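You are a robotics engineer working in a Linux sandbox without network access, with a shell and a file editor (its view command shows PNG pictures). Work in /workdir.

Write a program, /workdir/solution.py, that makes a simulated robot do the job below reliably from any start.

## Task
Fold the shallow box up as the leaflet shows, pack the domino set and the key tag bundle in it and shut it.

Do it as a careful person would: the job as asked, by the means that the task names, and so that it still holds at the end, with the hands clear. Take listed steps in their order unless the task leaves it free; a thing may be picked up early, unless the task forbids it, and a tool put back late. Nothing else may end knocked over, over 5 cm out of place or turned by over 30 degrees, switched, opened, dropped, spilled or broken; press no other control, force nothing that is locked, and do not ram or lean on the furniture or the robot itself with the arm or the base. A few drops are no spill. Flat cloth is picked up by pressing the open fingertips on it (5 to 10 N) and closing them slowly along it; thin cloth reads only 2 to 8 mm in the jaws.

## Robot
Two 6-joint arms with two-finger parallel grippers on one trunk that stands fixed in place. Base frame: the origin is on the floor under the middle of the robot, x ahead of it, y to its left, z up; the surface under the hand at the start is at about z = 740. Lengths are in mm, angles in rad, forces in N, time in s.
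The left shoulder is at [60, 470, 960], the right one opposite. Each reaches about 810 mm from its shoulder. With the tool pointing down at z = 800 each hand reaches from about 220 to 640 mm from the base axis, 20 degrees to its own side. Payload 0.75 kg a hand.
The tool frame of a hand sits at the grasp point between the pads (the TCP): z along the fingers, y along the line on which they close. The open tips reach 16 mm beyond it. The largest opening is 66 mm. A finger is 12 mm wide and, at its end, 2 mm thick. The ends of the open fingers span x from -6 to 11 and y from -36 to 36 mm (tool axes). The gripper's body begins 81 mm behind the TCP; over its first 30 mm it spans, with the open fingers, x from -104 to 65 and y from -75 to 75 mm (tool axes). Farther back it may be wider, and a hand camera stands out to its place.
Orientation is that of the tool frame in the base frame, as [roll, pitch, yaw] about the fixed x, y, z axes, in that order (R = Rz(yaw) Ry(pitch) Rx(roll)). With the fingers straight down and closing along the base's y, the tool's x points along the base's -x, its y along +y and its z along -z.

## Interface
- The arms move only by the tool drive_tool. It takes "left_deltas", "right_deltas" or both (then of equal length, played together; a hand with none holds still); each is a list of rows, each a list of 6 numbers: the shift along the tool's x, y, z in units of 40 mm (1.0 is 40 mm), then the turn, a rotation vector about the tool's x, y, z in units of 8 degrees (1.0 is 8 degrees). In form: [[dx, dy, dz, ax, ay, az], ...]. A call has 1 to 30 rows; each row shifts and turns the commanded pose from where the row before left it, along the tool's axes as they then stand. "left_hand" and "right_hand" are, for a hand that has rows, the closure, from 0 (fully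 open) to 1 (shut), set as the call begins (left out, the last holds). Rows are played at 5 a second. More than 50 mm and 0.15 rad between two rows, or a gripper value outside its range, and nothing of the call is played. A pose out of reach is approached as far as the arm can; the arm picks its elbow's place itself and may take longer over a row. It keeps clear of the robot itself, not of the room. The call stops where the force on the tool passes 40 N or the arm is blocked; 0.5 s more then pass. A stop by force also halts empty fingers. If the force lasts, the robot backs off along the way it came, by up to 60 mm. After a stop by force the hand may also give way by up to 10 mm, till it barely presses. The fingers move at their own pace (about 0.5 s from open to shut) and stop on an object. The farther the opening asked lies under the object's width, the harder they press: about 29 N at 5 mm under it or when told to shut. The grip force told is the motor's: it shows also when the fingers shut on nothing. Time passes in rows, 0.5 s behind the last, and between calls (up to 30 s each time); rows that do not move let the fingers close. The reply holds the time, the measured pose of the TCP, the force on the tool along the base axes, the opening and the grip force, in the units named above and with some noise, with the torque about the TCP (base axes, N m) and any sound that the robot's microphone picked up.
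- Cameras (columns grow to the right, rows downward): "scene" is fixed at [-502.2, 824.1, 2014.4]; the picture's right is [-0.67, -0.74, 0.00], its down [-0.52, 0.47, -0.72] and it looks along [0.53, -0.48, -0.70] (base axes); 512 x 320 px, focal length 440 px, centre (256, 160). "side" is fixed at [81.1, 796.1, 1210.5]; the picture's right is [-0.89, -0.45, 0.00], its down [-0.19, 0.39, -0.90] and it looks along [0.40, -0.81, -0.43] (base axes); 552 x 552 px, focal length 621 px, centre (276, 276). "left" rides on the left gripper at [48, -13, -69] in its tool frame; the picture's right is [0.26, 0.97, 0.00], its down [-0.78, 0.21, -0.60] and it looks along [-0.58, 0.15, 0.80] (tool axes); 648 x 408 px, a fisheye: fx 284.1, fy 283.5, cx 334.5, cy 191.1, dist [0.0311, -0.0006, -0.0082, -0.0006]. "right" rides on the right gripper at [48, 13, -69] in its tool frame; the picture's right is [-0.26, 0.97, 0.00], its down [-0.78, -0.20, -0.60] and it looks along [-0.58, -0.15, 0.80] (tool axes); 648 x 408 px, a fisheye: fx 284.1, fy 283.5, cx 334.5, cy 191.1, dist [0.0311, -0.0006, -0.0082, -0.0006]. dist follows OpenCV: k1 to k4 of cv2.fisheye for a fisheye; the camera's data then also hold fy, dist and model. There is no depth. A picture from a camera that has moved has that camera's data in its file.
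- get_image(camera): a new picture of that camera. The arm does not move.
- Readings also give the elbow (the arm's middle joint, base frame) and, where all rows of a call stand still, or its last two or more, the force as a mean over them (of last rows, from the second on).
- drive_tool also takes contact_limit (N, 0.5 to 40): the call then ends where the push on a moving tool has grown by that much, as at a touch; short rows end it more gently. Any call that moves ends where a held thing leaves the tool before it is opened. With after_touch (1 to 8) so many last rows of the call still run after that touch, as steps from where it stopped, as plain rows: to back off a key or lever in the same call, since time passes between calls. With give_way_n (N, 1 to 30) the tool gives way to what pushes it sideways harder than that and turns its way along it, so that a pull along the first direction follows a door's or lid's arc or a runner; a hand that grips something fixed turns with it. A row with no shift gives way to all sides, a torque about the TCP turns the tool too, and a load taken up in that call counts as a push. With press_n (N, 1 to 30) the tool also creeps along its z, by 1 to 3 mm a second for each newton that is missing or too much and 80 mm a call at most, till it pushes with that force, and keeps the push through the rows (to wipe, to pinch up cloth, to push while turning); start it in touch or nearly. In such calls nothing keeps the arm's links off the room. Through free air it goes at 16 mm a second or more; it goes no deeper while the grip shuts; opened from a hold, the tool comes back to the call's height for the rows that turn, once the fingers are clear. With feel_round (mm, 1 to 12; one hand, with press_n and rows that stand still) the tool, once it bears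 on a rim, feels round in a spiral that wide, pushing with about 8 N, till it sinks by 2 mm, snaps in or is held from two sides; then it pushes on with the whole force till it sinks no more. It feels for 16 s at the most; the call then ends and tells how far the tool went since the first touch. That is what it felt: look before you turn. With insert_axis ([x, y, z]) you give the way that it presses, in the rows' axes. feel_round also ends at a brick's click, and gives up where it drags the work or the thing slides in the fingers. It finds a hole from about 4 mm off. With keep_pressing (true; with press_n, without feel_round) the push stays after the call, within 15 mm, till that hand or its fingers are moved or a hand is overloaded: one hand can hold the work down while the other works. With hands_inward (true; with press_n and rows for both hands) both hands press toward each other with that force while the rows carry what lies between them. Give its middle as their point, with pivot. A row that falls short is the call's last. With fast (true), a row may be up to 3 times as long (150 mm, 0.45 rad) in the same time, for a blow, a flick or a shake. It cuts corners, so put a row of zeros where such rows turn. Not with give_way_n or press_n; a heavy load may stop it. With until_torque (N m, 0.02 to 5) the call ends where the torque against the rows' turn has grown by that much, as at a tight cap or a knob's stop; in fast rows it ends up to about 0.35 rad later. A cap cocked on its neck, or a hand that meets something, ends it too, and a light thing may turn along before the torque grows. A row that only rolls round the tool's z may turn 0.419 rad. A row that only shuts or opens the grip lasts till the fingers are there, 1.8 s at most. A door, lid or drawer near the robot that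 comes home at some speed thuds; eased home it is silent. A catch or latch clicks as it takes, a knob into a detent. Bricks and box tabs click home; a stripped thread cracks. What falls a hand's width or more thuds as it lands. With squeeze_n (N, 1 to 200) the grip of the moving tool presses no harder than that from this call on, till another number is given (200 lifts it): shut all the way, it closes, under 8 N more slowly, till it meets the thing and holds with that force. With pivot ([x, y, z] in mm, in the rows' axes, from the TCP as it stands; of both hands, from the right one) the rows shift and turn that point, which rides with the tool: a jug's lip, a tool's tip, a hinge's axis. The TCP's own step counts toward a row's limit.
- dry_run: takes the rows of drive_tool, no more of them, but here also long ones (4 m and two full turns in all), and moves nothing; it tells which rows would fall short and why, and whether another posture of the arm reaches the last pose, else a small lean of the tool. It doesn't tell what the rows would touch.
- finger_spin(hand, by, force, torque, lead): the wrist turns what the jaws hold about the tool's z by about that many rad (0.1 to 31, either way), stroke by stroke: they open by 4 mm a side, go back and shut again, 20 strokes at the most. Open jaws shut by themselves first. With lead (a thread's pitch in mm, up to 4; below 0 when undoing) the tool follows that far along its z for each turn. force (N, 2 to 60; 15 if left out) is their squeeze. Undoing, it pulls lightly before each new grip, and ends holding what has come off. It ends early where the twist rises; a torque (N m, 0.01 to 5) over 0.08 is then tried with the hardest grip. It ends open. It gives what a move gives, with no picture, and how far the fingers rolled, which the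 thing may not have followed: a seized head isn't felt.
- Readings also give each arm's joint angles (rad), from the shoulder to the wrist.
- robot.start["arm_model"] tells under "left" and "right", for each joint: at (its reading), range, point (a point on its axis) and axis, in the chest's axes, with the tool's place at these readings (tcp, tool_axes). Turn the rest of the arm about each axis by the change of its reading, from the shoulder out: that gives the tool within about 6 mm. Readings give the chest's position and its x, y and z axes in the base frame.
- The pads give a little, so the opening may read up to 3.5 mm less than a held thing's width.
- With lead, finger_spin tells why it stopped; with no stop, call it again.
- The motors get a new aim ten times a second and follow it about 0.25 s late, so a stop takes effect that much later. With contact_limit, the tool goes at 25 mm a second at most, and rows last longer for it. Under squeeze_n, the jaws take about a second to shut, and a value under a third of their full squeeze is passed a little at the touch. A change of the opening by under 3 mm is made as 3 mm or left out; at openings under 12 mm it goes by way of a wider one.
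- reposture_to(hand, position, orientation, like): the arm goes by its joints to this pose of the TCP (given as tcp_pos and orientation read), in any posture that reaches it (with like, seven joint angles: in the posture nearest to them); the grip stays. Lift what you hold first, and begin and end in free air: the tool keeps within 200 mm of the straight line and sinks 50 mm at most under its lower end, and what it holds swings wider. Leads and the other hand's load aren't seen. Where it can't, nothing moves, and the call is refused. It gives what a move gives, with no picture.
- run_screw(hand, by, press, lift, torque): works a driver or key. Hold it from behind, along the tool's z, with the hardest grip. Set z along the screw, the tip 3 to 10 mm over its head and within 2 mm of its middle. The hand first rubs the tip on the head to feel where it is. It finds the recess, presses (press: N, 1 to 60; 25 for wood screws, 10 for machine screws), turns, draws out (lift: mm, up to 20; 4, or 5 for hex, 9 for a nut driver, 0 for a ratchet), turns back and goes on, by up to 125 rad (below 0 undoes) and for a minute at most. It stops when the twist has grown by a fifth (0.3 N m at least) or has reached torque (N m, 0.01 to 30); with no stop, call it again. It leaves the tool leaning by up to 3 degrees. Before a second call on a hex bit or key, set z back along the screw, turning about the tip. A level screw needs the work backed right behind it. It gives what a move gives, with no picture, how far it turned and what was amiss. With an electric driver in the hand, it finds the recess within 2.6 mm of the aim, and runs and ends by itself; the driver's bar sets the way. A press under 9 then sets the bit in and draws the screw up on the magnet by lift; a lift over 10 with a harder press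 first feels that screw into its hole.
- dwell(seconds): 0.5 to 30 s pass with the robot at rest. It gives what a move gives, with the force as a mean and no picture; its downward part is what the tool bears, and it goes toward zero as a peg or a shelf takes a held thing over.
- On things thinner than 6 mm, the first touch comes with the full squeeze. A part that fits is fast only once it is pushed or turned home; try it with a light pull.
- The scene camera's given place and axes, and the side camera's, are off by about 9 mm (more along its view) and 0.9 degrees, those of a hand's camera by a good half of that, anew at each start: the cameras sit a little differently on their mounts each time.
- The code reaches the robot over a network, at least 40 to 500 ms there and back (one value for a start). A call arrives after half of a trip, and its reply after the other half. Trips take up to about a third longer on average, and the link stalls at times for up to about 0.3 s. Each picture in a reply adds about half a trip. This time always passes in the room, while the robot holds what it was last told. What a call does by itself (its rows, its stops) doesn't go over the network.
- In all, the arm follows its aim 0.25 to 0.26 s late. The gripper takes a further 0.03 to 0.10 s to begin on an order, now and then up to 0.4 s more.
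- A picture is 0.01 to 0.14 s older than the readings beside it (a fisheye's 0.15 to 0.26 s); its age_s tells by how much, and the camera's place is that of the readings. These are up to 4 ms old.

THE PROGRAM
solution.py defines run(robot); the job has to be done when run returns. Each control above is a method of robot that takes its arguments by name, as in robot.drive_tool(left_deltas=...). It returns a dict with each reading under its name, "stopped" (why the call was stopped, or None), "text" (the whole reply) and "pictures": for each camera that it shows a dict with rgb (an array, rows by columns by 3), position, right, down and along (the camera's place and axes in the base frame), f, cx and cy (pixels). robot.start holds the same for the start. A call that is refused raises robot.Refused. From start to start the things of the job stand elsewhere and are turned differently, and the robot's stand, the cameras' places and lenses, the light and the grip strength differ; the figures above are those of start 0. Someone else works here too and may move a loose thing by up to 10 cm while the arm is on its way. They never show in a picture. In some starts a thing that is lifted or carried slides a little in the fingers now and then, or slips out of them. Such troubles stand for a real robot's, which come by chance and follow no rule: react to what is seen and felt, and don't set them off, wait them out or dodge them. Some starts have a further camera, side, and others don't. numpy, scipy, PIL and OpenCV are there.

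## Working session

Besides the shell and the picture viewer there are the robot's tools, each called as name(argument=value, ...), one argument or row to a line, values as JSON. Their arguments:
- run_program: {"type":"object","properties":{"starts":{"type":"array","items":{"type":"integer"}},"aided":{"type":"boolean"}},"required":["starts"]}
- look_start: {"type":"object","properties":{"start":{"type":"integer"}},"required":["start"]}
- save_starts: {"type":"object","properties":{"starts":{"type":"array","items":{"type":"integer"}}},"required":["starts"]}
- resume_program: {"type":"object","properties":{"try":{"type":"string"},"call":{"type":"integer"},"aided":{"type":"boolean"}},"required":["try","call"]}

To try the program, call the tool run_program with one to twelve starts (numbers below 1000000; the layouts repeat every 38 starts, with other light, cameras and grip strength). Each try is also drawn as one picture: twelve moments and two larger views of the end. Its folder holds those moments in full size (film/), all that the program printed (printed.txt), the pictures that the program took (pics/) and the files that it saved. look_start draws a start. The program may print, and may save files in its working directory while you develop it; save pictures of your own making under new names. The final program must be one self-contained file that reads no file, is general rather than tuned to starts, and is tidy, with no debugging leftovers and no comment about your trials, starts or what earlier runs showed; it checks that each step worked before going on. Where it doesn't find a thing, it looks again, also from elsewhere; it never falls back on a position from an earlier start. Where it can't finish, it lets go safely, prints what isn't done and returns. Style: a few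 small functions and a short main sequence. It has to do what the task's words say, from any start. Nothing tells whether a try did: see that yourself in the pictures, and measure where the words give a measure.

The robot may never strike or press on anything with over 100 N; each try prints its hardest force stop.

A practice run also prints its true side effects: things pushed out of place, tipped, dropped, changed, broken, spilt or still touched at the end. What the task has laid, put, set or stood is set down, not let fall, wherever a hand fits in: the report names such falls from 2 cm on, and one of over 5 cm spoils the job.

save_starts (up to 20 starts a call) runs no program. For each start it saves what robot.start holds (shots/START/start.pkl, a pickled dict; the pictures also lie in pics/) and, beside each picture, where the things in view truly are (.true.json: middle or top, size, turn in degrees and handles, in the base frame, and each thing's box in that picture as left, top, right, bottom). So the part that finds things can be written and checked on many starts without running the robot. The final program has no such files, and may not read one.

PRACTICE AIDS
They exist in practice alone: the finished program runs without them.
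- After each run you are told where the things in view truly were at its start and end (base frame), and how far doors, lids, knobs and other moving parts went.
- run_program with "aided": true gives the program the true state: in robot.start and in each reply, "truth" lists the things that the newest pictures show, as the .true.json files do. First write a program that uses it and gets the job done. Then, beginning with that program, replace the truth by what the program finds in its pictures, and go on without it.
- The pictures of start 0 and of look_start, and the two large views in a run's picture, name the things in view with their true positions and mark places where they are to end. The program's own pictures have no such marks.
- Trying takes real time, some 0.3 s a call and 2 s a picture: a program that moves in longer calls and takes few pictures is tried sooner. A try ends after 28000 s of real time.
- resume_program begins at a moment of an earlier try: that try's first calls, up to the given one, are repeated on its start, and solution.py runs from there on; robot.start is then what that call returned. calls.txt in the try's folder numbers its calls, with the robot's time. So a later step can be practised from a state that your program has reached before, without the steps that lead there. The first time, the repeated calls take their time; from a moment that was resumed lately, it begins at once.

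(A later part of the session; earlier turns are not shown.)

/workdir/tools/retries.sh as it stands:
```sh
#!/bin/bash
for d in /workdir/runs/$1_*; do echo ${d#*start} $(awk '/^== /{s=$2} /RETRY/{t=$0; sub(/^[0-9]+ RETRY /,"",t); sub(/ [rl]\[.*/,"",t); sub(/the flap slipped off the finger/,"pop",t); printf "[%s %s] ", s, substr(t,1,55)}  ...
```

run_program(
  starts=[5336,5342,5354,5329,5332,5344,5349,5334,5339,5320,5327,5333],
  aided=true,
)

```text
start 5336: the program ran to its end; ended at 2007 s after 1288 calls; force stops 0; side effects: none; picture: runs/114_start5336/film.png
truly, at the start (base frame, mm): shallow box middle [497.0, -24.0, 741.0], turned 9.0 degrees; domino set middle [695.0, -352.0, 753.0], turned 124.0 degrees; shallow box inside top [497.0, -23.0, 743.0], turned 9.0 degrees; key tag bundle middle [613.0, 325.0, 752.0], turned -62.0 degrees
truly, at the end (base frame, mm): shallow box middle [448.0, -8.0, 741.0], turned -3.0 degrees; domino set middle [443.0, -33.0, 756.0], turned 177.0 degrees; shallow box inside top [448.0, -7.0, 743.0], turned -3.0 degrees; key tag bundle middle [450.0, 27.0, 755.0], turned -3.0 degrees; shallow box wall top middle [443.0, -87.0, 792.0], turned to 88.1 degrees (shut 90.0, open 0.0); shallow box front wall middle [443.0, -90.0, 767.0], turned to 89.4 degrees (shut 90.0, open 0.0); shallow box inner wall middle [444.0, -83.0, 767.0], turned to 91.1 degrees (shut 90.0, open 0.0); shallow box lid flap middle [444.0, -79.0, 767.0], turned to 86.2 degrees (shut 90.0, open 0.0); shallow box left back ear middle [403.0, 72.0, 767.0], turned to 91.6 degrees (shut 90.0, open 0.0); shallow box back wall middle [452.0, 74.0, 767.0], turned to 87.8 degrees (shut 90.0, open 0.0)
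truly, parts that move: shallow box left front ear turns from 90 (shut) to 0 (open) degrees: -0 at the start, -76.8 to 149 on the way, 89.6 at the end; shallow box inner wall turns from 90 (shut) to 0 (open) degrees: 0 at the start, -0.4 to 109.3 on the way, 91.1 at the end; shallow box wall top turns from 90 (shut) to 0 (open) degrees: -0 at the start, -0 to 97.9 on the way, 88.1 at the end; shallow box front wall turns from 90 (shut) to 0 (open) degrees: -0 at the start, -0.1 to 90.6 on the way, 89.4 at the end; shallow box lid flap turns from 90 (shut) to 0 (open) degrees: 0 at the start, 0 to 109.3 on the way, 86.2 at the end; shallow box left lid wing turns from 90 (shut) to 0 (open) degrees: 0 at the start, -0.4 to 163.5 on the way, 97.6 at the end; shallow box lid turns from 90 (shut) to 0 (open) degrees: 0 at the start, -1.7 to 93.6 on the way, 93.6 at the end; shallow box right lid wing turns from 90 (shut) to 0 (open) degrees: 0 at the start, 0 to 168 on the way, 100.4 at the end
1287 at [443.2 -12.5 -3.1] back=87 lid=91 | d[-0.6 -0.5 -0.4] lid94
ALL DONE
real 3550

start 5342: the program ran to its end; ended at 1487 s after 1179 calls; force stops 0; side effects: none; picture: runs/114_start5342/film.png
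truly, at the start (base frame, mm): shallow box middle [478.0, -72.0, 741.0], turned -2.0 degrees; domino set middle [548.0, -389.0, 753.0], turned 117.0 degrees; shallow box inside top [478.0, -71.0, 743.0], turned -2.0 degrees; key tag bundle middle [688.0, 360.0, 752.0], turned 140.0 degrees; shallow box inner wall middle [471.0, -235.0, 741.0], turned to 0.0 degrees (shut 90.0, open 0.0); shallow box left front ear middle [372.0, -176.0, 741.0], turned to -0.0 degrees (shut 90.0, open 0.0); shallow box wall top middle [472.0, -207.0, 741.0], turned to -0.0 degrees (shut 90.0, open 0.0); shallow box front wall middle [473.0, -179.0, 741.0], turned to -0.0 degrees (shut 90.0, open 0.0); shallow box left side middle [376.0, -68.0, 741.0], turned to -0.0 degrees (shut 90.0, open 0.0); shallow box right front ear middle [575.0, -184.0, 741.0], turned to -0.0 degrees (shut 90.0, open 0.0); shallow box left lid wing middle [395.0, 143.0, 741.0], turned to 0.0 degrees (shut 90.0, open 0.0); shallow box left back ear middle [381.0, 38.0, 741.0], turned to 0.0 degrees (shut 90.0, open 0.0); shallow box lid middle [486.0, 136.0, 741.0], turned to 0.0 degrees (shut 90.0, open 0.0); shallow box right side middle [579.0, -77.0, 741.0], turned to -0.0 degrees (shut 90.0, open 0.0); shallow box back wall middle [482.0, 34.0, 741.0], turned to -0.0 degrees (shut 90.0, open 0.0); shallow box lid flap middle [490.0, 232.0, 741.0], turned to 0.0 degrees (shut 90.0, open 0.0)
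truly, at the end (base frame, mm): shallow box middle [444.0, -16.0, 741.0], turned 0.0 degrees; domino set middle [445.0, -40.0, 756.0], turned -179.0 degrees; shallow box inside top [444.0, -14.0, 743.0], turned 0.0 degrees; key tag bundle middle [444.0, 18.0, 755.0], turned -180.0 degrees; shallow box wall top middle [444.0, -94.0, 792.0], turned to 87.5 degrees (shut 90.0, open 0.0); shallow box front wall middle [444.0, -98.0, 767.0], turned to 89.4 degrees (shut 90.0, open 0.0); shallow box inner wall middle [444.0, -90.0, 767.0], turned to 91.6 degrees (shut 90.0, open 0.0); shallow box lid flap middle [444.0, -86.0, 767.0], turned to 86.0 degrees (shut 90.0, open 0.0); shallow box left back ear middle [396.0, 62.0, 766.0], turned to 91.7 degrees (shut 90.0, open 0.0); shallow box back wall middle [444.0, 67.0, 767.0], turned to 87.8 degrees (shut 90.0, open 0.0); shallow box right back ear middle [492.0, 62.0, 766.0], turned to 91.4 degrees (shut 90.0, open 0.0)
truly, parts that move: shallow box inner wall turns from 90 (shut) to 0 (open) degrees: 0 at the start, -0.3 to 109.7 on the way, 91.6 at the end; shallow box left front ear turns from 90 (shut) to 0 (open) degrees: -0 at the start, -76.9 to 147 on the way, 89.6 at the end; shallow box wall top turns from 90 (shut) to 0 (open) degrees: -0 at the start, -0 to 97.7 on the way, 87.5 at the end; shallow box front wall turns from 90 (shut) to 0 (open) degrees: -0 at the start, -0.1 to 90.6 on the way, 89.4 at the end; shallow box left side turns from 90 (shut) to 0 (open) degrees: -0 at the start, -1.4 to 160.3 on the way, 90 at the end; shallow box right front ear turns from 90 (shut) to 0 (open) degrees: -0 at the start, -78.9 to 146.7 on the way, 89.6 at the end; shallow box left lid wing turns from 90 (shut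) to 0 (open) degrees: 0 at the start, -0.3 to 164.9 on the way, 98 at the end; shallow box left back ear turns from 90 (shut) to 0 (open) degrees: 0 at the start, -76.9 to 172 on the way, 91.7 at the end
1178 at [441.1 -14.4 -0.1] back=90 lid=89 | d[-1.3 0.4 0.2] LF86 lid94
ALL DONE
real 2747

start 5354: the program ran to its end; ended at 1448 s after 1179 calls; force stops 0; side effects: none; picture: runs/114_start5354/film.png
truly, at the start (base frame, mm): shallow box middle [501.0, 81.0, 741.0], turned 150.0 degrees; domino set middle [611.0, -311.0, 753.0], turned -109.0 degrees; shallow box inside top [500.0, 80.0, 743.0], turned 150.0 degrees; key tag bundle middle [525.0, 450.0, 752.0], turned 114.0 degrees; shallow box right lid wing middle [316.0, -56.0, 741.0], turned to 0.0 degrees (shut 90.0, open 0.0); shallow box lid middle [396.0, -99.0, 741.0], turned to -0.0 degrees (shut 90.0, open 0.0); shallow box lid flap middle [348.0, -183.0, 741.0], turned to 0.0 degrees (shut 90.0, open 0.0); shallow box right back ear middle [360.0, 40.0, 741.0], turned to 0.0 degrees (shut 90.0, open 0.0); shallow box back wall middle [447.0, -11.0, 741.0], turned to -0.0 degrees (shut 90.0, open 0.0); shallow box left lid wing middle [473.0, -148.0, 741.0], turned to 0.0 degrees (shut 90.0, open 0.0); shallow box left back ear middle [535.0, -62.0, 741.0], turned to 0.0 degrees (shut 90.0, open 0.0); shallow box right front ear middle [467.0, 225.0, 741.0], turned to -0.0 degrees (shut 90.0, open 0.0); shallow box right side middle [413.0, 132.0, 741.0], turned to -0.0 degrees (shut 90.0, open 0.0); shallow box left side middle [589.0, 30.0, 741.0], turned to -0.0 degrees (shut 90.0, open 0.0); shallow box front wall middle [555.0, 173.0, 741.0], turned to -0.0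 degrees (shut 90.0, open 0.0); shallow box wall top middle [569.0, 198.0, 741.0], turned to -0.0 degrees (shut 90.0, open 0.0)
truly, at the end (base frame, mm): shallow box inside top [445.0, 4.0, 743.0], turned -177.0 degrees; shallow box wall top middle [440.0, 84.0, 792.0], turned to 87.6 degrees (shut 90.0, open 0.0); shallow box front wall middle [440.0, 87.0, 767.0], turned to 89.4 degrees (shut 90.0, open 0.0); shallow box right back ear middle [400.0, -74.0, 766.0], turned to 92.0 degrees (shut 90.0, open 0.0); shallow box inner wall middle [440.0, 80.0, 767.0], turned to 91.5 degrees (shut 90.0, open 0.0); shallow box lid flap middle [440.0, 76.0, 764.0], turned to 85.2 degrees (shut 90.0, open 0.0); shallow box back wall middle [449.0, -77.0, 767.0], turned to 87.9 degrees (shut 90.0, open 0.0)
truly, parts that move: shallow box right lid wing turns from 90 (shut) to 0 (open) degrees: 0 at the start, 0 to 160.8 on the way, 95.8 at the end; shallow box lid turns from 90 (shut) to 0 (open) degrees: -0 at the start, -1.8 to 94.6 on the way, 94.6 at the end; shallow box lid flap turns from 90 (shut) to 0 (open) degrees: 0 at the start, 0 to 109.2 on the way, 85.2 at the end; shallow box right back ear turns from 90 (shut) to 0 (open) degrees: 0 at the start, -78.3 to 172 on the way, 92 at the end; shallow box back wall turns from 90 (shut) to 0 (open) degrees: -0 at the start, -0.1 to 90.9 on the way, 87.9 at the end; shallow box left lid wing turns from 90 (shut) to 0 (open) degrees: 0 at the start, 0 to 170.3 on the way, 101 at the end; shallow box left back ear turns from 90 (shut) to 0 (open) degrees: 0 at the start, -78.9 to 172 on the way, 92.2 at the end; shallow box right front ear turns from 90 (shut) to 0 (open) degrees: -0 at the start, -78.3 to 146.6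 on the way, 89.6 at the end
1178 at [448.6 -7 -2.9] back=87 lid=91 | d[-0.2 -0.8 -0.4] 
ALL DONE
real 2626

start 5329: the program ran to its end; ended at 1466 s after 1133 calls; force stops 0; side effects: none; picture: runs/114_start5329/film.png
truly, at the start (base frame, mm): shallow box middle [395.0, 96.0, 741.0], turned -148.0 degrees; domino set middle [441.0, -310.0, 753.0], turned -174.0 degrees; shallow box inside top [396.0, 94.0, 743.0], turned -148.0 degrees; key tag bundle middle [579.0, 340.0, 752.0], turned 68.0 degrees; shallow box front wall middle [339.0, 187.0, 741.0], turned to -0.0 degrees (shut 90.0, open 0.0); shallow box wall top middle [324.0, 211.0, 741.0], turned to -0.0 degrees (shut 90.0, open 0.0); shallow box left front ear middle [425.0, 241.0, 741.0], turned to -0.0 degrees (shut 90.0, open 0.0); shallow box inner wall middle [309.0, 235.0, 741.0], turned to 0.0 degrees (shut 90.0, open 0.0); shallow box right back ear middle [365.0, -48.0, 741.0], turned to 0.0 degrees (shut 90.0, open 0.0); shallow box right lid wing middle [429.0, -132.0, 741.0], turned to 0.0 degrees (shut 90.0, open 0.0); shallow box left side middle [481.0, 149.0, 741.0], turned to -0.0 degrees (shut 90.0, open 0.0); shallow box right front ear middle [252.0, 134.0, 741.0], turned to -0.0 degrees (shut 90.0, open 0.0); shallow box right side middle [308.0, 42.0, 741.0], turned to -0.0 degrees (shut 90.0, open 0.0); shallow box back wall middle [451.0, 5.0, 741.0], turned to -0.0 degrees (shut 90.0, open 0.0); shallow box lid middle [505.0, -81.0, 741.0], turned to 0.0 degrees (shut 90.0, open 0.0); shallow box left back ear middle [537.0, 59.0, 741.0], turned to 0.0 degrees (shut 90.0, open 0.0)
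truly, at the end (base frame, mm): shallow box middle [417.0, 17.0, 741.0], turned -177.0 degrees; shallow box inside top [417.0, 16.0, 743.0], turned -177.0 degrees; shallow box wall top middle [413.0, 96.0, 792.0], turned to 87.8 degrees (shut 90.0, open 0.0); shallow box front wall middle [413.0, 99.0, 767.0], turned to 89.4 degrees (shut 90.0, open 0.0); shallow box inner wall middle [413.0, 92.0, 767.0], turned to 91.3 degrees (shut 90.0, open 0.0); shallow box lid flap middle [413.0, 88.0, 769.0], turned to 86.7 degrees (shut 90.0, open 0.0); shallow box right back ear middle [372.0, -62.0, 766.0], turned to 91.7 degrees (shut 90.0, open 0.0); shallow box back wall middle [421.0, -65.0, 767.0], turned to 87.7 degrees (shut 90.0, open 0.0)
truly, parts that move: shallow box front wall turns from 90 (shut) to 0 (open) degrees: -0 at the start, -0.1 to 90.6 on the way, 89.4 at the end; shallow box wall top turns from 90 (shut) to 0 (open) degrees: -0 at the start, -0 to 97.8 on the way, 87.8 at the end; shallow box left front ear turns from 90 (shut) to 0 (open) degrees: -0 at the start, -78.9 to 147.8 on the way, 89.6 at the end; shallow box inner wall turns from 90 (shut) to 0 (open) degrees: 0 at the start, 0 to 109.3 on the way, 91.3 at the end; shallow box right back ear turns from 90 (shut) to 0 (open) degrees: 0 at the start, -76.9 to 172 on the way, 91.7 at the end; shallow box right lid wing turns from 90 (shut) to 0 (open) degrees: 0 at the start, 0 to 164.2 on the way, 97.7 at the end; shallow box left side turns from 90 (shut) to 0 (open) degrees: -0 at the start, -0 to 160.9 on the way, 91.3 at the end; shallow box right front ear turns from 90 (shut) to 0 (open) degrees: -0 at the start, -77 to 147 on the way, 89.6 at the end
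1132 at [414.4 -18 -2.9] back=89 lid=90 | d[-0.5 -0 -0.1] LF87 lid93
ALL DONE
real 2722

start 5332: the program ran to its end; ended at 1587 s after 1230 calls; force stops 0; side effects: none; picture: runs/114_start5332/film.png
truly, at the start (base frame, mm): shallow box middle [455.0, 91.0, 741.0], turned 139.0 degrees; domino set middle [597.0, -294.0, 753.0], turned -140.0 degrees; shallow box inside top [454.0, 90.0, 743.0], turned 139.0 degrees; key tag bundle middle [428.0, 387.0, 752.0], turned -150.0 degrees; shallow box lid middle [319.0, -67.0, 741.0], turned to -0.0 degrees (shut 90.0, open 0.0); shallow box right side middle [378.0, 157.0, 741.0], turned to 0.0 degrees (shut 90.0, open 0.0); shallow box right lid wing middle [248.0, -10.0, 741.0], turned to 0.0 degrees (shut 90.0, open 0.0); shallow box lid flap middle [256.0, -141.0, 741.0], turned to -0.0 degrees (shut 90.0, open 0.0); shallow box right back ear middle [309.0, 76.0, 741.0], turned to 0.0 degrees (shut 90.0, open 0.0); shallow box left lid wing middle [387.0, -129.0, 741.0], turned to 0.0 degrees (shut 90.0, open 0.0); shallow box back wall middle [385.0, 10.0, 741.0], turned to -0.0 degrees (shut 90.0, open 0.0); shallow box right front ear middle [448.0, 239.0, 741.0], turned to -0.0 degrees (shut 90.0, open 0.0); shallow box left back ear middle [463.0, -56.0, 741.0], turned to 0.0 degrees (shut 90.0, open 0.0); shallow box front wall middle [524.0, 172.0, 741.0], turned to -0.0 degrees (shut 90.0, open 0.0); shallow box wall top middle [543.0, 194.0, 741.0], turned to -0.0 degrees (shut 90.0, open 0.0); shallow box inner wall middle [561.0, 215.0, 741.0], turned to 0.0 degrees (shut 90.0, open 0.0)
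truly, at the end (base frame, mm): shallow box middle [400.0, 22.0, 741.0], turned 179.0 degrees; shallow box inside top [400.0, 20.0, 743.0], turned 179.0 degrees; shallow box wall top middle [400.0, 101.0, 792.0], turned to 87.4 degrees (shut 90.0, open 0.0); shallow box front wall middle [400.0, 104.0, 767.0], turned to 89.4 degrees (shut 90.0, open 0.0); shallow box inner wall middle [400.0, 97.0, 767.0], turned to 91.8 degrees (shut 90.0, open 0.0); shallow box lid flap middle [400.0, 92.0, 767.0], turned to 86.0 degrees (shut 90.0, open 0.0); shallow box right back ear middle [350.0, -55.0, 766.0], turned to 91.4 degrees (shut 90.0, open 0.0); shallow box back wall middle [399.0, -61.0, 767.0], turned to 87.7 degrees (shut 90.0, open 0.0); shallow box right side middle [323.0, 23.0, 767.0], turned to 90.0 degrees (shut 90.0, open 0.0); shallow box right lid wing middle [330.0, 18.0, 770.0], turned to 97.6 degrees (shut 90.0, open 0.0); shallow box lid middle [400.0, 15.0, 790.0], turned to 93.7 degrees (shut 90.0, open 0.0)
truly, parts that move: shallow box lid turns from 90 (shut) to 0 (open) degrees: -0 at the start, -1.9 to 93.7 on the way, 93.7 at the end; shallow box right side turns from 90 (shut) to 0 (open) degrees: 0 at the start, 0 to 160.9 on the way, 90 at the end; shallow box right lid wing turns from 90 (shut) to 0 (open) degrees: 0 at the start, 0 to 163.7 on the way, 97.6 at the end; shallow box lid flap turns from 90 (shut) to 0 (open) degrees: -0 at the start, -0 to 109.4 on the way, 86 at the end; shallow box right back ear turns from 90 (shut) to 0 (open) degrees: 0 at the start, -78.5 to 172 on the way, 91.4 at the end; shallow box left lid wing turns from 90 (shut) to 0 (open) degrees: 0 at the start, 0 to 160.9 on the way, 96.3 at the end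; shallow box back wall turns from 90 (shut) to 0 (open) degrees: -0 at the start, -0.1 to 90.9 on the way, 87.7 at the end; shallow box right front ear turns from 90 (shut) to 0 (open) degrees: -0 at the start, -78.6 to 147.4 on the way, 89.6 at the end
1229 at [407.1 -22.8 0.9] back=88 lid=90 | d[-1.3 -1.1 -0.1] LF86
ALL DONE
real 2953

start 5344: the program ran to its end; ended at 1599 s after 1350 calls; force stops 0; side effects: none; picture: runs/114_start5344/film.png
truly, at the start (base frame, mm): shallow box middle [455.0, 21.0, 741.0], turned 159.0 degrees; domino set middle [456.0, -409.0, 753.0], turned -28.0 degrees; shallow box inside top [454.0, 19.0, 743.0], turned 159.0 degrees; key tag bundle middle [374.0, 296.0, 752.0], turned 52.0 degrees; shallow box right lid wing middle [294.0, -144.0, 741.0], turned to 0.0 degrees (shut 90.0, open 0.0); shallow box right back ear middle [322.0, -42.0, 741.0], turned to 0.0 degrees (shut 90.0, open 0.0); shallow box lid middle [380.0, -174.0, 741.0], turned to 0.0 degrees (shut 90.0, open 0.0); shallow box back wall middle [416.0, -79.0, 741.0], turned to -0.0 degrees (shut 90.0, open 0.0); shallow box lid flap middle [345.0, -264.0, 741.0], turned to 0.0 degrees (shut 90.0, open 0.0); shallow box left lid wing middle [464.0, -210.0, 741.0], turned to 0.0 degrees (shut 90.0, open 0.0); shallow box right side middle [360.0, 57.0, 741.0], turned to -0.0 degrees (shut 90.0, open 0.0); shallow box left back ear middle [511.0, -115.0, 741.0], turned to 0.0 degrees (shut 90.0, open 0.0); shallow box right front ear middle [398.0, 157.0, 741.0], turned to -0.0 degrees (shut 90.0, open 0.0); shallow box left side middle [550.0, -16.0, 741.0], turned to -0.0 degrees (shut 90.0, open 0.0); shallow box front wall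 middle [493.0, 120.0, 741.0], turned to -0.0 degrees (shut 90.0, open 0.0); shallow box wall top middle [503.0, 147.0, 741.0], turned to -0.0 degrees (shut 90.0, open 0.0)
truly, at the end (base frame, mm): shallow box middle [413.0, 12.0, 741.0], turned -178.0 degrees; shallow box inside top [413.0, 11.0, 743.0], turned -178.0 degrees; shallow box wall top middle [411.0, 91.0, 792.0], turned to 86.4 degrees (shut 90.0, open 0.0); shallow box front wall middle [411.0, 94.0, 767.0], turned to 89.4 degrees (shut 90.0, open 0.0); shallow box inner wall middle [411.0, 87.0, 767.0], turned to 92.7 degrees (shut 90.0, open 0.0); shallow box lid flap middle [411.0, 83.0, 768.0], turned to 86.3 degrees (shut 90.0, open 0.0); shallow box right back ear middle [367.0, -67.0, 766.0], turned to 91.1 degrees (shut 90.0, open 0.0); shallow box back wall middle [416.0, -70.0, 767.0], turned to 87.7 degrees (shut 90.0, open 0.0)
truly, parts that move: shallow box right lid wing turns from 90 (shut) to 0 (open) degrees: 0 at the start, 0 to 159.6 on the way, 94.9 at the end; shallow box right back ear turns from 90 (shut) to 0 (open) degrees: 0 at the start, -76.9 to 172 on the way, 91.1 at the end; shallow box lid turns from 90 (shut) to 0 (open) degrees: 0 at the start, -2 to 93.5 on the way, 93.5 at the end; shallow box back wall turns from 90 (shut) to 0 (open) degrees: -0 at the start, -0.1 to 90.9 on the way, 87.7 at the end; shallow box lid flap turns from 90 (shut) to 0 (open) degrees: 0 at the start, 0 to 109.8 on the way, 86.3 at the end; shallow box left lid wing turns from 90 (shut) to 0 (open) degrees: 0 at the start, 0 to 160 on the way, 95.7 at the end; shallow box right side turns from 90 (shut) to 0 (open) degrees: -0 at the start, -0 to 160.4 on the way, 90 at the end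; shallow box left back ear turns from 90 (shut) to 0 (open) degrees: 0 at the start, -78.9 to 172 on the way, 91.6 at the end
1349 at [415 -18 -2.5] back=88 lid=91 | d[0.5 -0.5 0.1] LF86 lid94
ALL DONE
real 3046

start 5349: the program ran to its end; ended at 1819 s after 1321 calls; force stops 0; side effects: none; picture: runs/114_start5349/film.png
truly, at the start (base frame, mm): shallow box middle [447.0, 23.0, 741.0], turned -157.0 degrees; domino set middle [490.0, -380.0, 753.0], turned 158.0 degrees; shallow box inside top [447.0, 21.0, 743.0], turned -157.0 degrees; key tag bundle middle [575.0, 338.0, 752.0], turned 1.0 degrees; shallow box right side middle [353.0, -16.0, 741.0], turned to -0.0 degrees (shut 90.0, open 0.0); shallow box right back ear middle [394.0, -114.0, 741.0], turned to 0.0 degrees (shut 90.0, open 0.0); shallow box right front ear middle [312.0, 83.0, 741.0], turned to -0.0 degrees (shut 90.0, open 0.0); shallow box right lid wing middle [444.0, -207.0, 741.0], turned to 0.0 degrees (shut 90.0, open 0.0); shallow box back wall middle [488.0, -76.0, 741.0], turned to -0.0 degrees (shut 90.0, open 0.0); shallow box front wall middle [406.0, 121.0, 741.0], turned to -0.0 degrees (shut 90.0, open 0.0); shallow box wall top middle [395.0, 148.0, 741.0], turned to 0.0 degrees (shut 90.0, open 0.0); shallow box lid middle [527.0, -169.0, 741.0], turned to 0.0 degrees (shut 90.0, open 0.0); shallow box inner wall middle [384.0, 173.0, 741.0], turned to 0.0 degrees (shut 90.0, open 0.0); shallow box left side middle [540.0, 62.0, 741.0], turned to -0.0 degrees (shut 90.0, open 0.0); shallow box left back ear middle [581.0, -36.0, 741.0], turned to 0.0 degrees (shut 90.0, open 0.0)
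truly, at the end (base frame, mm): shallow box middle [410.0, 16.0, 741.0], turned -180.0 degrees; shallow box inside top [410.0, 15.0, 743.0], turned -180.0 degrees; shallow box wall top middle [409.0, 95.0, 792.0], turned to 86.7 degrees (shut 90.0, open 0.0); shallow box front wall middle [409.0, 98.0, 767.0], turned to 89.4 degrees (shut 90.0, open 0.0); shallow box inner wall middle [409.0, 91.0, 767.0], turned to 92.5 degrees (shut 90.0, open 0.0); shallow box lid flap middle [409.0, 86.0, 767.0], turned to 86.1 degrees (shut 90.0, open 0.0); shallow box right back ear middle [362.0, -62.0, 767.0], turned to 91.7 degrees (shut 90.0, open 0.0); shallow box back wall middle [411.0, -66.0, 767.0], turned to 87.8 degrees (shut 90.0, open 0.0); shallow box right side middle [333.0, 16.0, 767.0], turned to 89.9 degrees (shut 90.0, open 0.0)
truly, parts that move: shallow box right side turns from 90 (shut) to 0 (open) degrees: -0 at the start, -0 to 160.4 on the way, 89.9 at the end; shallow box right back ear turns from 90 (shut) to 0 (open) degrees: 0 at the start, -77.1 to 172 on the way, 91.7 at the end; shallow box right front ear turns from 90 (shut) to 0 (open) degrees: -0 at the start, -77.1 to 149.4 on the way, 89.6 at the end; shallow box right lid wing turns from 90 (shut) to 0 (open) degrees: 0 at the start, 0 to 162 on the way, 96 at the end; shallow box back wall turns from 90 (shut) to 0 (open) degrees: -0 at the start, -0.1 to 90.9 on the way, 87.8 at the end; shallow box front wall turns from 90 (shut) to 0 (open) degrees: -0 at the start, -0.1 to 90.6 on the way, 89.4 at the end; shallow box wall top turns from 90 (shut) to 0 (open) degrees: 0 at the start, 0 to 97.3 on the way, 86.7 at the end; shallow box lid turns from 90 (shut) to 0 (open) degrees: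 0 at the start, -1.8 to 93.7 on the way, 93.7 at the end
1320 at [409.5 -19.3 -0.9] back=89 lid=89 | d[0.9 -0.7 -1] LF86 lid94
ALL DONE
real 3469

start 5334: the program ran to its end; ended at 438 s after 400 calls; force stops 1, the hardest at 40 N; side effects: none; picture: runs/114_start5334/film.png
truly, at the start (base frame, mm): shallow box middle [438.0, -26.0, 741.0], turned -21.0 degrees; domino set middle [394.0, -369.0, 753.0], turned -66.0 degrees; shallow box inside top [439.0, -24.0, 743.0], turned -21.0 degrees; key tag bundle middle [452.0, 333.0, 752.0], turned -66.0 degrees; shallow box inner wall middle [379.0, -178.0, 741.0], turned to 0.0 degrees (shut 90.0, open 0.0); shallow box wall top middle [389.0, -152.0, 741.0], turned to -0.0 degrees (shut 90.0, open 0.0); shallow box front wall middle [399.0, -125.0, 741.0], turned to -0.0 degrees (shut 90.0, open 0.0); shallow box left front ear middle [305.0, -89.0, 741.0], turned to -0.0 degrees (shut 90.0, open 0.0); shallow box right front ear middle [494.0, -163.0, 741.0], turned to -0.0 degrees (shut 90.0, open 0.0); shallow box left back ear middle [383.0, 110.0, 741.0], turned to 0.0 degrees (shut 90.0, open 0.0); shallow box left lid wing middle [431.0, 204.0, 741.0], turned to 0.0 degrees (shut 90.0, open 0.0); shallow box left side middle [344.0, 11.0, 741.0], turned to -0.0 degrees (shut 90.0, open 0.0); shallow box back wall middle [477.0, 74.0, 741.0], turned to -0.0 degrees (shut 90.0, open 0.0); shallow box right side middle [533.0, -63.0, 741.0], turned to -0.0 degrees (shut 90.0, open 0.0); shallow box lid middle [515.0, 168.0, 741.0], turned to 0.0 degrees (shut 90.0, open 0.0); shallow box lid flap middle [550.0, 258.0, 741.0], turned to 0.0 degrees (shut 90.0, open 0.0)
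truly, at the end (base frame, mm): shallow box middle [368.0, -497.0, 758.0], turned -91.0 degrees; domino set middle [444.0, -430.0, 753.0], turned 0.0 degrees; shallow box inside top [370.0, -497.0, 760.0], turned -91.0 degrees; key tag bundle middle [441.0, 433.0, 752.0], turned 1.0 degrees; shallow box left side middle [369.0, -399.0, 784.0], turned to 14.2 degrees (shut 90.0, open 0.0); shallow box left front ear middle [262.0, -397.0, 781.0], turned to -0.4 degrees (shut 90.0, open 0.0); shallow box left back ear middle [475.0, -401.0, 786.0], turned to -0.4 degrees (shut 90.0, open 0.0); shallow box front wall middle [261.0, -495.0, 757.0], turned to 0.6 degrees (shut 90.0, open 0.0); shallow box wall top middle [233.0, -494.0, 756.0], turned to -0.7 degrees (shut 90.0, open 0.0); shallow box inner wall middle [205.0, -494.0, 755.0], turned to -0.5 degrees (shut 90.0, open 0.0); shallow box back wall middle [475.0, -499.0, 761.0], turned to -0.0 degrees (shut 90.0, open 0.0); shallow box right side middle [367.0, -596.0, 749.0], turned to 22.3 degrees (shut 90.0, open 0.0); shallow box right front ear middle [259.0, -594.0, 747.0], turned to -0.0 degrees (shut 90.0, open 0.0); shallow box left lid wing middle [581.0, -411.0, 780.0], turned to 0.5 degrees (shut 90.0, open 0.0); shallow box right back ear middle [473.0, -598.0, 750.0], turned to -0.6 degrees (shut 90.0, open 0.0); shallow box lid middle [576.0, -500.0, 763.0], turned to 0.1 degrees (shut 90.0, open 0.0)
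truly, parts that move: shallow box inner wall turns from 90 (shut) to 0 (open) degrees: 0 at the start, -0.5 to 0 on the way, -0.5 at the end; shallow box wall top turns from 90 (shut) to 0 (open) degrees: -0 at the start, -0.7 to 0.2 on the way, -0.7 at the end; shallow box front wall turns from 90 (shut) to 0 (open) degrees: -0 at the start, -0 to 1.2 on the way, 0.6 at the end; shallow box left front ear turns from 90 (shut) to 0 (open) degrees: -0 at the start, -0.4 to -0 on the way, -0.4 at the end; shallow box right front ear turns from 90 (shut) to 0 (open) degrees: -0 at the start, -0 to -0 on the way, -0 at the end; shallow box left back ear turns from 90 (shut) to 0 (open) degrees: 0 at the start, -0.4 to 0 on the way, -0.4 at the end; shallow box left lid wing turns from 90 (shut) to 0 (open) degrees: 0 at the start, 0 to 0.5 on the way, 0.5 at the end; shallow box left side turns from 90 (shut) to 0 (open) degrees: -0 at the start, -0 to 41 on the way, 14.2 at the end
FAILED 399 the box was not found as expected
400 failed r[-85,-299,250] e[3,1,0] F[2,1,0] w66 l[-107,499,250] e[0,0,0] F[0,0,0] w0  RS22
real 665

start 5339: the program ran to its end; ended at 1661 s after 1276 calls; force stops 0; side effects: none; picture: runs/114_start5339/film.png
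truly, at the start (base frame, mm): shallow box middle [397.0, -6.0, 741.0], turned 35.0 degrees; domino set middle [513.0, -436.0, 753.0], turned 157.0 degrees; shallow box inside top [396.0, -4.0, 743.0], turned 35.0 degrees; key tag bundle middle [389.0, 398.0, 752.0], turned 42.0 degrees; shallow box left front ear middle [376.0, -152.0, 741.0], turned to -0.0 degrees (shut 90.0, open 0.0); shallow box front wall middle [458.0, -93.0, 741.0], turned to -0.0 degrees (shut 90.0, open 0.0); shallow box wall top middle [475.0, -116.0, 741.0], turned to -0.0 degrees (shut 90.0, open 0.0); shallow box inner wall middle [491.0, -139.0, 741.0], turned to 0.0 degrees (shut 90.0, open 0.0); shallow box left side middle [314.0, -65.0, 741.0], turned to -0.0 degrees (shut 90.0, open 0.0); shallow box back wall middle [335.0, 81.0, 741.0], turned to -0.0 degrees (shut 90.0, open 0.0); shallow box lid middle [276.0, 164.0, 741.0], turned to -0.0 degrees (shut 90.0, open 0.0); shallow box right back ear middle [418.0, 140.0, 741.0], turned to 0.0 degrees (shut 90.0, open 0.0); shallow box right lid wing middle [349.0, 220.0, 741.0], turned to 0.0 degrees (shut 90.0, open 0.0); shallow box left back ear middle [252.0, 22.0, 741.0], turned to 0.0 degrees (shut 90.0, open 0.0); shallow box right front ear middle [542.0, -35.0, 741.0], turned to -0.0 degrees (shut 90.0, open 0.0); shallow box left lid wing middle [200.0, 114.0, 741.0], turned to 0.0 degrees (shut 90.0, open 0.0)
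truly, at the end (base frame, mm): shallow box middle [413.0, -18.0, 741.0], turned 0.0 degrees; domino set middle [416.0, -40.0, 756.0], turned -179.0 degrees; shallow box inside top [413.0, -17.0, 743.0], turned 0.0 degrees; key tag bundle middle [413.0, 15.0, 755.0], turned 1.0 degrees; shallow box wall top middle [414.0, -97.0, 792.0], turned to 86.0 degrees (shut 90.0, open 0.0); shallow box front wall middle [414.0, -100.0, 767.0], turned to 89.4 degrees (shut 90.0, open 0.0); shallow box inner wall middle [414.0, -93.0, 767.0], turned to 93.2 degrees (shut 90.0, open 0.0); shallow box lid flap middle [414.0, -88.0, 766.0], turned to 85.8 degrees (shut 90.0, open 0.0); shallow box right front ear middle [461.0, -96.0, 766.0], turned to 89.6 degrees (shut 90.0, open 0.0); shallow box left back ear middle [365.0, 59.0, 766.0], turned to 91.5 degrees (shut 90.0, open 0.0); shallow box back wall middle [413.0, 64.0, 767.0], turned to 87.8 degrees (shut 90.0, open 0.0); shallow box right back ear middle [461.0, 59.0, 766.0], turned to 92.1 degrees (shut 90.0, open 0.0); shallow box left side middle [337.0, -19.0, 767.0], turned to 90.0 degrees (shut 90.0, open 0.0)
truly, parts that move: shallow box left front ear turns from 90 (shut) to 0 (open) degrees: -0 at the start, -76.3 to 146.8 on the way, 89.6 at the end; shallow box front wall turns from 90 (shut) to 0 (open) degrees: -0 at the start, -0.1 to 90.6 on the way, 89.4 at the end; shallow box wall top turns from 90 (shut) to 0 (open) degrees: -0 at the start, -0.1 to 97.7 on the way, 86 at the end; shallow box inner wall turns from 90 (shut) to 0 (open) degrees: 0 at the start, -0.1 to 109.5 on the way, 93.2 at the end; shallow box left side turns from 90 (shut) to 0 (open) degrees: -0 at the start, -0 to 160.2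 on the way, 90 at the end; shallow box back wall turns from 90 (shut) to 0 (open) degrees: -0 at the start, -0.2 to 90.9 on the way, 87.8 at the end; shallow box lid turns from 90 (shut) to 0 (open) degrees: -0 at the start, -2.1 to 93.9 on the way, 93.9 at the end; shallow box right back ear turns from 90 (shut) to 0 (open) degrees: 0 at the start, -78.9 to 172 on the way, 92.1 at the end
1275 at [413 -19.9 -0.1] back=89 lid=89 | d[0.2 0.7 -0.1] LF86 lid94
ALL DONE
real 3108

start 5320: the program ran to its end; ended at 1658 s after 1136 calls; force stops 0; side effects: none; picture: runs/114_start5320/film.png
truly, at the start (base frame, mm): shallow box middle [425.0, 19.0, 741.0], turned -1.0 degrees; domino set middle [440.0, -317.0, 753.0], turned -164.0 degrees; shallow box inside top [425.0, 21.0, 743.0], turned -1.0 degrees; key tag bundle middle [505.0, 373.0, 752.0], turned 163.0 degrees; shallow box lid middle [430.0, 228.0, 741.0], turned to 0.0 degrees (shut 90.0, open 0.0); shallow box lid flap middle [432.0, 324.0, 741.0], turned to 0.0 degrees (shut 90.0, open 0.0); shallow box left lid wing middle [339.0, 233.0, 741.0], turned to 0.0 degrees (shut 90.0, open 0.0); shallow box right lid wing middle [521.0, 229.0, 741.0], turned to 0.0 degrees (shut 90.0, open 0.0); shallow box back wall middle [427.0, 126.0, 741.0], turned to -0.0 degrees (shut 90.0, open 0.0); shallow box left back ear middle [326.0, 128.0, 741.0], turned to 0.0 degrees (shut 90.0, open 0.0); shallow box right back ear middle [529.0, 123.0, 741.0], turned to 0.0 degrees (shut 90.0, open 0.0); shallow box left front ear middle [321.0, -86.0, 741.0], turned to -0.0 degrees (shut 90.0, open 0.0); shallow box left side middle [323.0, 22.0, 741.0], turned to -0.0 degrees (shut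 90.0, open 0.0); shallow box front wall middle [423.0, -87.0, 741.0], turned to -0.0 degrees (shut 90.0, open 0.0); shallow box wall top middle [422.0, -116.0, 741.0], turned to -0.0 degrees (shut 90.0, open 0.0); shallow box inner wall middle [421.0, -144.0, 741.0], turned to 0.0 degrees (shut 90.0, open 0.0)
truly, at the end (base frame, mm): shallow box middle [409.0, -23.0, 741.0], turned -1.0 degrees; domino set middle [409.0, -48.0, 756.0], turned 179.0 degrees; shallow box inside top [409.0, -21.0, 743.0], turned -1.0 degrees; key tag bundle middle [411.0, 12.0, 755.0], turned 179.0 degrees; shallow box wall top middle [407.0, -101.0, 792.0], turned to 87.5 degrees (shut 90.0, open 0.0); shallow box front wall middle [407.0, -105.0, 767.0], turned to 89.4 degrees (shut 90.0, open 0.0); shallow box inner wall middle [407.0, -98.0, 767.0], turned to 91.7 degrees (shut 90.0, open 0.0); shallow box lid flap middle [408.0, -93.0, 768.0], turned to 86.5 degrees (shut 90.0, open 0.0); shallow box left back ear middle [362.0, 56.0, 766.0], turned to 91.4 degrees (shut 90.0, open 0.0); shallow box back wall middle [410.0, 60.0, 767.0], turned to 87.7 degrees (shut 90.0, open 0.0); shallow box right back ear middle [458.0, 53.0, 766.0], turned to 92.1 degrees (shut 90.0, open 0.0); shallow box left side middle [332.0, -21.0, 767.0], turned to 90.0 degrees (shut 90.0, open 0.0)
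truly, parts that move: shallow box lid turns from 90 (shut) to 0 (open) degrees: 0 at the start, -2 to 93.3 on the way, 93.3 at the end; shallow box lid flap turns from 90 (shut) to 0 (open) degrees: 0 at the start, 0 to 110.5 on the way, 86.5 at the end; shallow box left lid wing turns from 90 (shut) to 0 (open) degrees: 0 at the start, 0 to 160.5 on the way, 95.9 at the end; shallow box right lid wing turns from 90 (shut) to 0 (open) degrees: 0 at the start, 0 to 169.7 on the way, 98.6 at the end; shallow box back wall turns from 90 (shut) to 0 (open) degrees: -0 at the start, -0.2 to 90.9 on the way, 87.7 at the end; shallow box left back ear turns from 90 (shut) to 0 (open) degrees: 0 at the start, -77.2 to 172 on the way, 91.4 at the end; shallow box right back ear turns from 90 (shut) to 0 (open) degrees: 0 at the start, -78.9 to 172 on the way, 92.1 at the end; shallow box left front ear turns from 90 (shut) to 0 (open) degrees: -0 at the start, -77.3 to 148.4 on the way, 89.6 at the end
1135 at [409.9 -21.8 -0.8] back=86 lid=92 | d[-0.4 -1 0.1] 
ALL DONE
real 2998

start 5327: the program ran to its end; ended at 1611 s after 1097 calls; force stops 0; side effects: none; picture: runs/114_start5327/film.png
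truly, at the start (base frame, mm): shallow box middle [368.0, -83.0, 741.0], turned -13.0 degrees; domino set middle [639.0, -301.0, 753.0], turned -30.0 degrees; shallow box inside top [368.0, -82.0, 743.0], turned -13.0 degrees; key tag bundle middle [349.0, 271.0, 752.0], turned 25.0 degrees; shallow box left lid wing middle [326.0, 143.0, 741.0], turned to 0.0 degrees (shut 90.0, open 0.0); shallow box left back ear middle [293.0, 43.0, 741.0], turned to 0.0 degrees (shut 90.0, open 0.0); shallow box lid middle [414.0, 120.0, 741.0], turned to 0.0 degrees (shut 90.0, open 0.0); shallow box back wall middle [392.0, 21.0, 741.0], turned to -0.0 degrees (shut 90.0, open 0.0); shallow box lid flap middle [436.0, 214.0, 741.0], turned to 0.0 degrees (shut 90.0, open 0.0); shallow box right lid wing middle [504.0, 102.0, 741.0], turned to 0.0 degrees (shut 90.0, open 0.0); shallow box wall top middle [338.0, -215.0, 741.0], turned to -0.0 degrees (shut 90.0, open 0.0); shallow box inner wall middle [332.0, -242.0, 741.0], turned to 0.0 degrees (shut 90.0, open 0.0); shallow box left side middle [269.0, -61.0, 741.0], turned to -0.0 degrees (shut 90.0, open 0.0); shallow box front wall middle [344.0, -187.0, 741.0], turned to -0.0 degrees (shut 90.0, open 0.0); shallow box right back ear middle [491.0, -2.0, 741.0], turned to 0.0 degrees (shut 90.0, open 0.0); shallow box right front ear middle [443.0, -211.0, 741.0], turned to -0.0 degrees (shut 90.0, open 0.0)
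truly, at the end (base frame, mm): shallow box middle [409.0, -20.0, 741.0], turned 0.0 degrees; domino set middle [407.0, -45.0, 756.0], turned 0.0 degrees; shallow box inside top [409.0, -18.0, 743.0], turned 0.0 degrees; key tag bundle middle [409.0, 13.0, 755.0], turned 0.0 degrees; shallow box wall top middle [410.0, -99.0, 792.0], turned to 88.1 degrees (shut 90.0, open 0.0); shallow box front wall middle [410.0, -102.0, 767.0], turned to 89.4 degrees (shut 90.0, open 0.0); shallow box inner wall middle [410.0, -95.0, 767.0], turned to 91.1 degrees (shut 90.0, open 0.0); shallow box lid flap middle [410.0, -90.0, 765.0], turned to 85.5 degrees (shut 90.0, open 0.0); shallow box left back ear middle [361.0, 57.0, 766.0], turned to 92.0 degrees (shut 90.0, open 0.0); shallow box back wall middle [409.0, 62.0, 767.0], turned to 87.8 degrees (shut 90.0, open 0.0); shallow box left side middle [333.0, -21.0, 767.0], turned to 90.0 degrees (shut 90.0, open 0.0)
truly, parts that move: shallow box left lid wing turns from 90 (shut) to 0 (open) degrees: 0 at the start, 0 to 159.2 on the way, 95 at the end; shallow box left back ear turns from 90 (shut) to 0 (open) degrees: 0 at the start, -77.4 to 172 on the way, 92 at the end; shallow box lid turns from 90 (shut) to 0 (open) degrees: 0 at the start, -1.8 to 94.3 on the way, 94.3 at the end; shallow box back wall turns from 90 (shut) to 0 (open) degrees: -0 at the start, -0.1 to 90.9 on the way, 87.8 at the end; shallow box lid flap turns from 90 (shut) to 0 (open) degrees: 0 at the start, 0 to 109.2 on the way, 85.5 at the end; shallow box right lid wing turns from 90 (shut) to 0 (open) degrees: 0 at the start, 0 to 168.1 on the way, 100.3 at the end; shallow box wall top turns from 90 (shut) to 0 (open) degrees: -0 at the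 start, -0 to 97.6 on the way, 88.1 at the end; shallow box inner wall turns from 90 (shut) to 0 (open) degrees: 0 at the start, 0 to 109.2 on the way, 91.1 at the end
1096 at [411.2 -21.4 -0.4] back=88 lid=90 | d[0.8 -1.1 -0.3] LF86 lid94
ALL DONE
real 2832

start 5333: the program ran to its end; ended at 1650 s after 1238 calls; force stops 0; side effects: none; picture: runs/114_start5333/film.png
truly, at the start (base frame, mm): shallow box middle [425.0, -68.0, 741.0], turned -10.0 degrees; domino set middle [697.0, -288.0, 753.0], turned -147.0 degrees; shallow box inside top [425.0, -66.0, 743.0], turned -10.0 degrees; key tag bundle middle [586.0, 337.0, 752.0], turned -77.0 degrees; shallow box left lid wing middle [373.0, 156.0, 741.0], turned to 0.0 degrees (shut 90.0, open 0.0); shallow box left back ear middle [344.0, 55.0, 741.0], turned to 0.0 degrees (shut 90.0, open 0.0); shallow box lid middle [462.0, 137.0, 741.0], turned to 0.0 degrees (shut 90.0, open 0.0); shallow box back wall middle [444.0, 37.0, 741.0], turned to -0.0 degrees (shut 90.0, open 0.0); shallow box lid flap middle [480.0, 232.0, 741.0], turned to 0.0 degrees (shut 90.0, open 0.0); shallow box left side middle [325.0, -50.0, 741.0], turned to -0.0 degrees (shut 90.0, open 0.0); shallow box right lid wing middle [553.0, 124.0, 741.0], turned to 0.0 degrees (shut 90.0, open 0.0); shallow box right back ear middle [544.0, 18.0, 741.0], turned to 0.0 degrees (shut 90.0, open 0.0); shallow box left front ear middle [306.0, -156.0, 741.0], turned to -0.0 degrees (shut 90.0, open 0.0); shallow box right side middle [525.0, -86.0, 741.0], turned to -0.0 degrees (shut 90.0, open 0.0); shallow box front wall middle [406.0, -173.0, 741.0], turned to -0.0 degrees (shut 90.0, open 0.0); shallow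 box wall top middle [401.0, -201.0, 741.0], turned to -0.0 degrees (shut 90.0, open 0.0)
truly, at the end (base frame, mm): shallow box middle [405.0, -27.0, 741.0], turned -1.0 degrees; domino set middle [405.0, -51.0, 756.0], turned 178.0 degrees; shallow box inside top [405.0, -25.0, 743.0], turned -1.0 degrees; key tag bundle middle [405.0, 6.0, 755.0], turned -2.0 degrees; shallow box wall top middle [403.0, -106.0, 792.0], turned to 86.7 degrees (shut 90.0, open 0.0); shallow box front wall middle [403.0, -109.0, 767.0], turned to 89.4 degrees (shut 90.0, open 0.0); shallow box inner wall middle [403.0, -102.0, 767.0], turned to 92.5 degrees (shut 90.0, open 0.0); shallow box lid flap middle [403.0, -97.0, 768.0], turned to 86.5 degrees (shut 90.0, open 0.0); shallow box left back ear middle [358.0, 51.0, 766.0], turned to 92.7 degrees (shut 90.0, open 0.0); shallow box back wall middle [407.0, 55.0, 767.0], turned to 87.9 degrees (shut 90.0, open 0.0); shallow box right back ear middle [455.0, 49.0, 766.0], turned to 93.0 degrees (shut 90.0, open 0.0); shallow box left side middle [328.0, -25.0, 767.0], turned to 90.0 degrees (shut 90.0, open 0.0); shallow box left lid wing middle [335.0, -21.0, 771.0], turned to 95.0 degrees (shut 90.0, open 0.0); shallow box lid middle [405.0, -20.0, 790.0], turned to 93.3 degrees (shut 90.0, open 0.0)
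truly, parts that move: shallow box left lid wing turns from 90 (shut) to 0 (open) degrees: 0 at the start, 0 to 159.2 on the way, 95 at the end; shallow box left back ear turns from 90 (shut) to 0 (open) degrees: 0 at the start, -75.9 to 172 on the way, 92.7 at the end; shallow box lid turns from 90 (shut) to 0 (open) degrees: 0 at the start, -1.8 to 93.3 on the way, 93.3 at the end; shallow box back wall turns from 90 (shut) to 0 (open) degrees: -0 at the start, -0.2 to 90.9 on the way, 87.9 at the end; shallow box lid flap turns from 90 (shut) to 0 (open) degrees: 0 at the start, 0 to 109.6 on the way, 86.5 at the end; shallow box left side turns from 90 (shut) to 0 (open) degrees: -0 at the start, -0.7 to 160 on the way, 90 at the end; shallow box right lid wing turns from 90 (shut) to 0 (open) degrees: 0 at the start, 0 to 159.7 on the way, 94.1 at the end; shallow box right back ear turns from 90 (shut) to 0 (open) degrees: 0 at the start, -78.7 to 172 on the way, 93 at the end
1237 at [404.4 -22.8 -0.8] back=88 lid=91 | d[-1 -0.1 -0] 
ALL DONE
real 3245
```

```bash
cd /workdir; tools/retries.sh 114 | cut -c1-220; cut -c1-260 runs/114_start5334/out.txt | head -50
```

```text
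5320 [2 pop] ALL DONE
5327 ALL DONE
5329 ALL DONE
5332 [0 the domino set is not between the fingers] [2 pop] ALL DONE
5333 [17 the wings and the flap do not stay in] ALL DONE
5334 [3 stopped in row 3 (right hand): the force on the tool pa] 287 heard: thud [3 the box was not found as expected] [3 the box was not found as expected] [3 the box was not found as expected] [3 the box was not found 
5336 [0 the fingers do not pass the domino set] ALL DONE
5339 [2 pop] [17 the wings and the flap do not stay in] ALL DONE
5342 ALL DONE
5344 [17 the wings and the flap do not stay in] [19 the key tag bundle has slipped out of the hand] ALL DONE
5349 [0 the domino set has slipped out of the hand] [17 the wing does not fold over] [19 the key tag bundle has slipped out of the hand] ALL DONE
5354 ALL DONE
cal 16 of 17 miss 0.23 0.48 [437.4 -29.8 -21.6] [0.1 -0.2 0.1 -1.1 1.1 1.9] [-0.9 -0.3 -0.1 3.9 0 2.1]
cal 19 of 17 miss 0.3 0.53 [437.3 -29.3 -21.7] [0.1 -0.1 -0.1 -1.1 1.1 2.1] [-0.9 -0.3 -0.1 3.9 0 2]
edge 208.0 flip 1.0
== 0 lay_ready domino set 65
74 domino set [391.1 -371.7 -66] [0 0 1 1 1 1]  
84 grasp r[84,-335,12] e[0,0,0] F[0,0,5] w44  
102 down r[152,-375,11] e[0,-2,1] F[-1,-1,8] w44  
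== 1 lay_ready key tag bundle 106
120 key tag bundle [452.6 329.9 -67] [1 1 0 0 0 0]  
130 grasp l[-118,340,12] e[1,1,0] F[0,1,4] w39  
148 down l[-166,428,13] e[1,2,3] F[-2,0,9] w39  
== 2 loosen s+ 152
156 at [437.9 -29 -21.7] | d[0.6 0.4 0] 
w24 F[8,2,16] e[0,-6] w20 F[1,5,12] e[1,5] 189 at [410.8 -89.9 0.4] | d[-0.6 -0.6 0.2] 
w21 F[2,6,13] e[2,4] 208 at [409.8 -102.2 0.4] | d[-0.6 -0.9 0.2] 
-25 -30 -30 -26 -28 41 8.3/13 8.9/12 -8 -28 5.3/27 b7.9 | 4.7/17 4.3/20 4.0/22 3.7/23 3.3/24 2.7/21 1.0/20 -1.0/24 237 prise 45 r[66,-59,2] e[-3,0,1] F[6,2,26] w49  RS48
245 at [404.7 -102.1 -1.3] s+=22 | d[-0.6 -0.7 0.4] RS24
== 3 loosen s- 245
-28 -29 -26 -27 4 39 9.3/20 10.6/20 27 14 -4 -33 6.0/25 b4.9 | 2.7/20 2.3/20 2.0/21 2.0/22 1.7/23 1.4/24 0.4/24 -6.2/22 279 prise 45 r[-70,-64,-1] e[1,-4,-4] F[-4,5,20] w44  LS17
282 STOP in row 3 (right hand): the force on the tool passed its limit 
loosen: stopped in row 3 (right hand): the force on the tool passed its limit at 40 N (the readings are from after the stop); the commanded pose is now the measured one
283 RETRY stopped in row 3 (right hand): the force on the tool passed its limit at 40 N (the readings are from after the stop); the commanded pose is now the measured one r[-73,-64,4] e[-3,1,4] F[0,0,0] w20 l[-107,499,250] e[0,0,0] F[0,0,0] w0  LS10
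287 heard: thud
299 at [405.3 -102.1 -1.4] s-=0 | d[37.9 398.3 90.3] LS14
loosen: the box was not found as expected
300 RETRY the box was not found as expected r[-31,-21,184] e[-1,-1,4] F[-2,-2,0] w66 l[-107,499,250] e[0,0,0] F[0,0,0] w0  
315 at [405.3 -102.1 -1.4] s-=0 | d[37.9 398.3 90.3] 
loosen: the box was not found as expected
316 RETRY the box was not found as expected r[-30,-21,184] e[0,-1,4] F[-1,-2,0] w66 l[-107,499,250] e[0,0,0] F[1,0,0] w0  
331 at [405.3 -102.1 -1.4] s-=0 | d[37.9 398.3 90.3] 
loosen: the box was not found as expected
332 RETRY the box was not found as expected r[-30,-21,185] e[0,-1,5] F[-2,-3,-1] w66 l[-107,499,250] e[0,0,0] F[0,0,-1] w0  
347 at [405.3 -102.1 -1.4] s-=0 | d[37.9 398.3 90.3] 
loosen: the box was not found as expected
348 RETRY the box was not found as expected r[-30,-21,184] e[0,-1,4] F[-3,-2,-1] w66 l[-107,499,250] e[0,0,0] F[0,0,1] w0  
363 at [405.3 -102.1 -1.4] s-=0 | d[37.9 398.3 90.3] 
loosen: the box was not found as expected
364 RETRY the box was not found as expected r[-30,-21,184] e[0,-1,4] F[-2,-3,-1] w66 l[-107,499,250] e[0,0,0] F[0,0,0] w0  
379 at [405.3 -102.1 -1.4] s-=0 | d[37.9 398.3 90.3] 
loosen: the box was not found as expected
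380 RETRY the box was not found as expected r[-30,-21,184] e[0,-1,4] F[-2,-2,-1] w66 l[-107,499,250] e[0,0,0] F[0,1,0] w0  
395 at [405.3 -102.1 -1.4] s-=0 | d[37.9 398.3 90.3] 
loosen: the box was not found as expected
396 RETRY the box was not found as expected r[-30,-21,184] e[0,-1,4] F[-3,-2,-1] w66 l[-107,499,250] e[0,0,0] F[1,-2,0] w0  
FAILED 399 the box was not found as expected
400 failed r[-85,-299,250] e[3,1,0] F[2,1,0] w66 l[-107,499,250] e[0,0,0] F[0,0,0] w0  RS22
real 665
```

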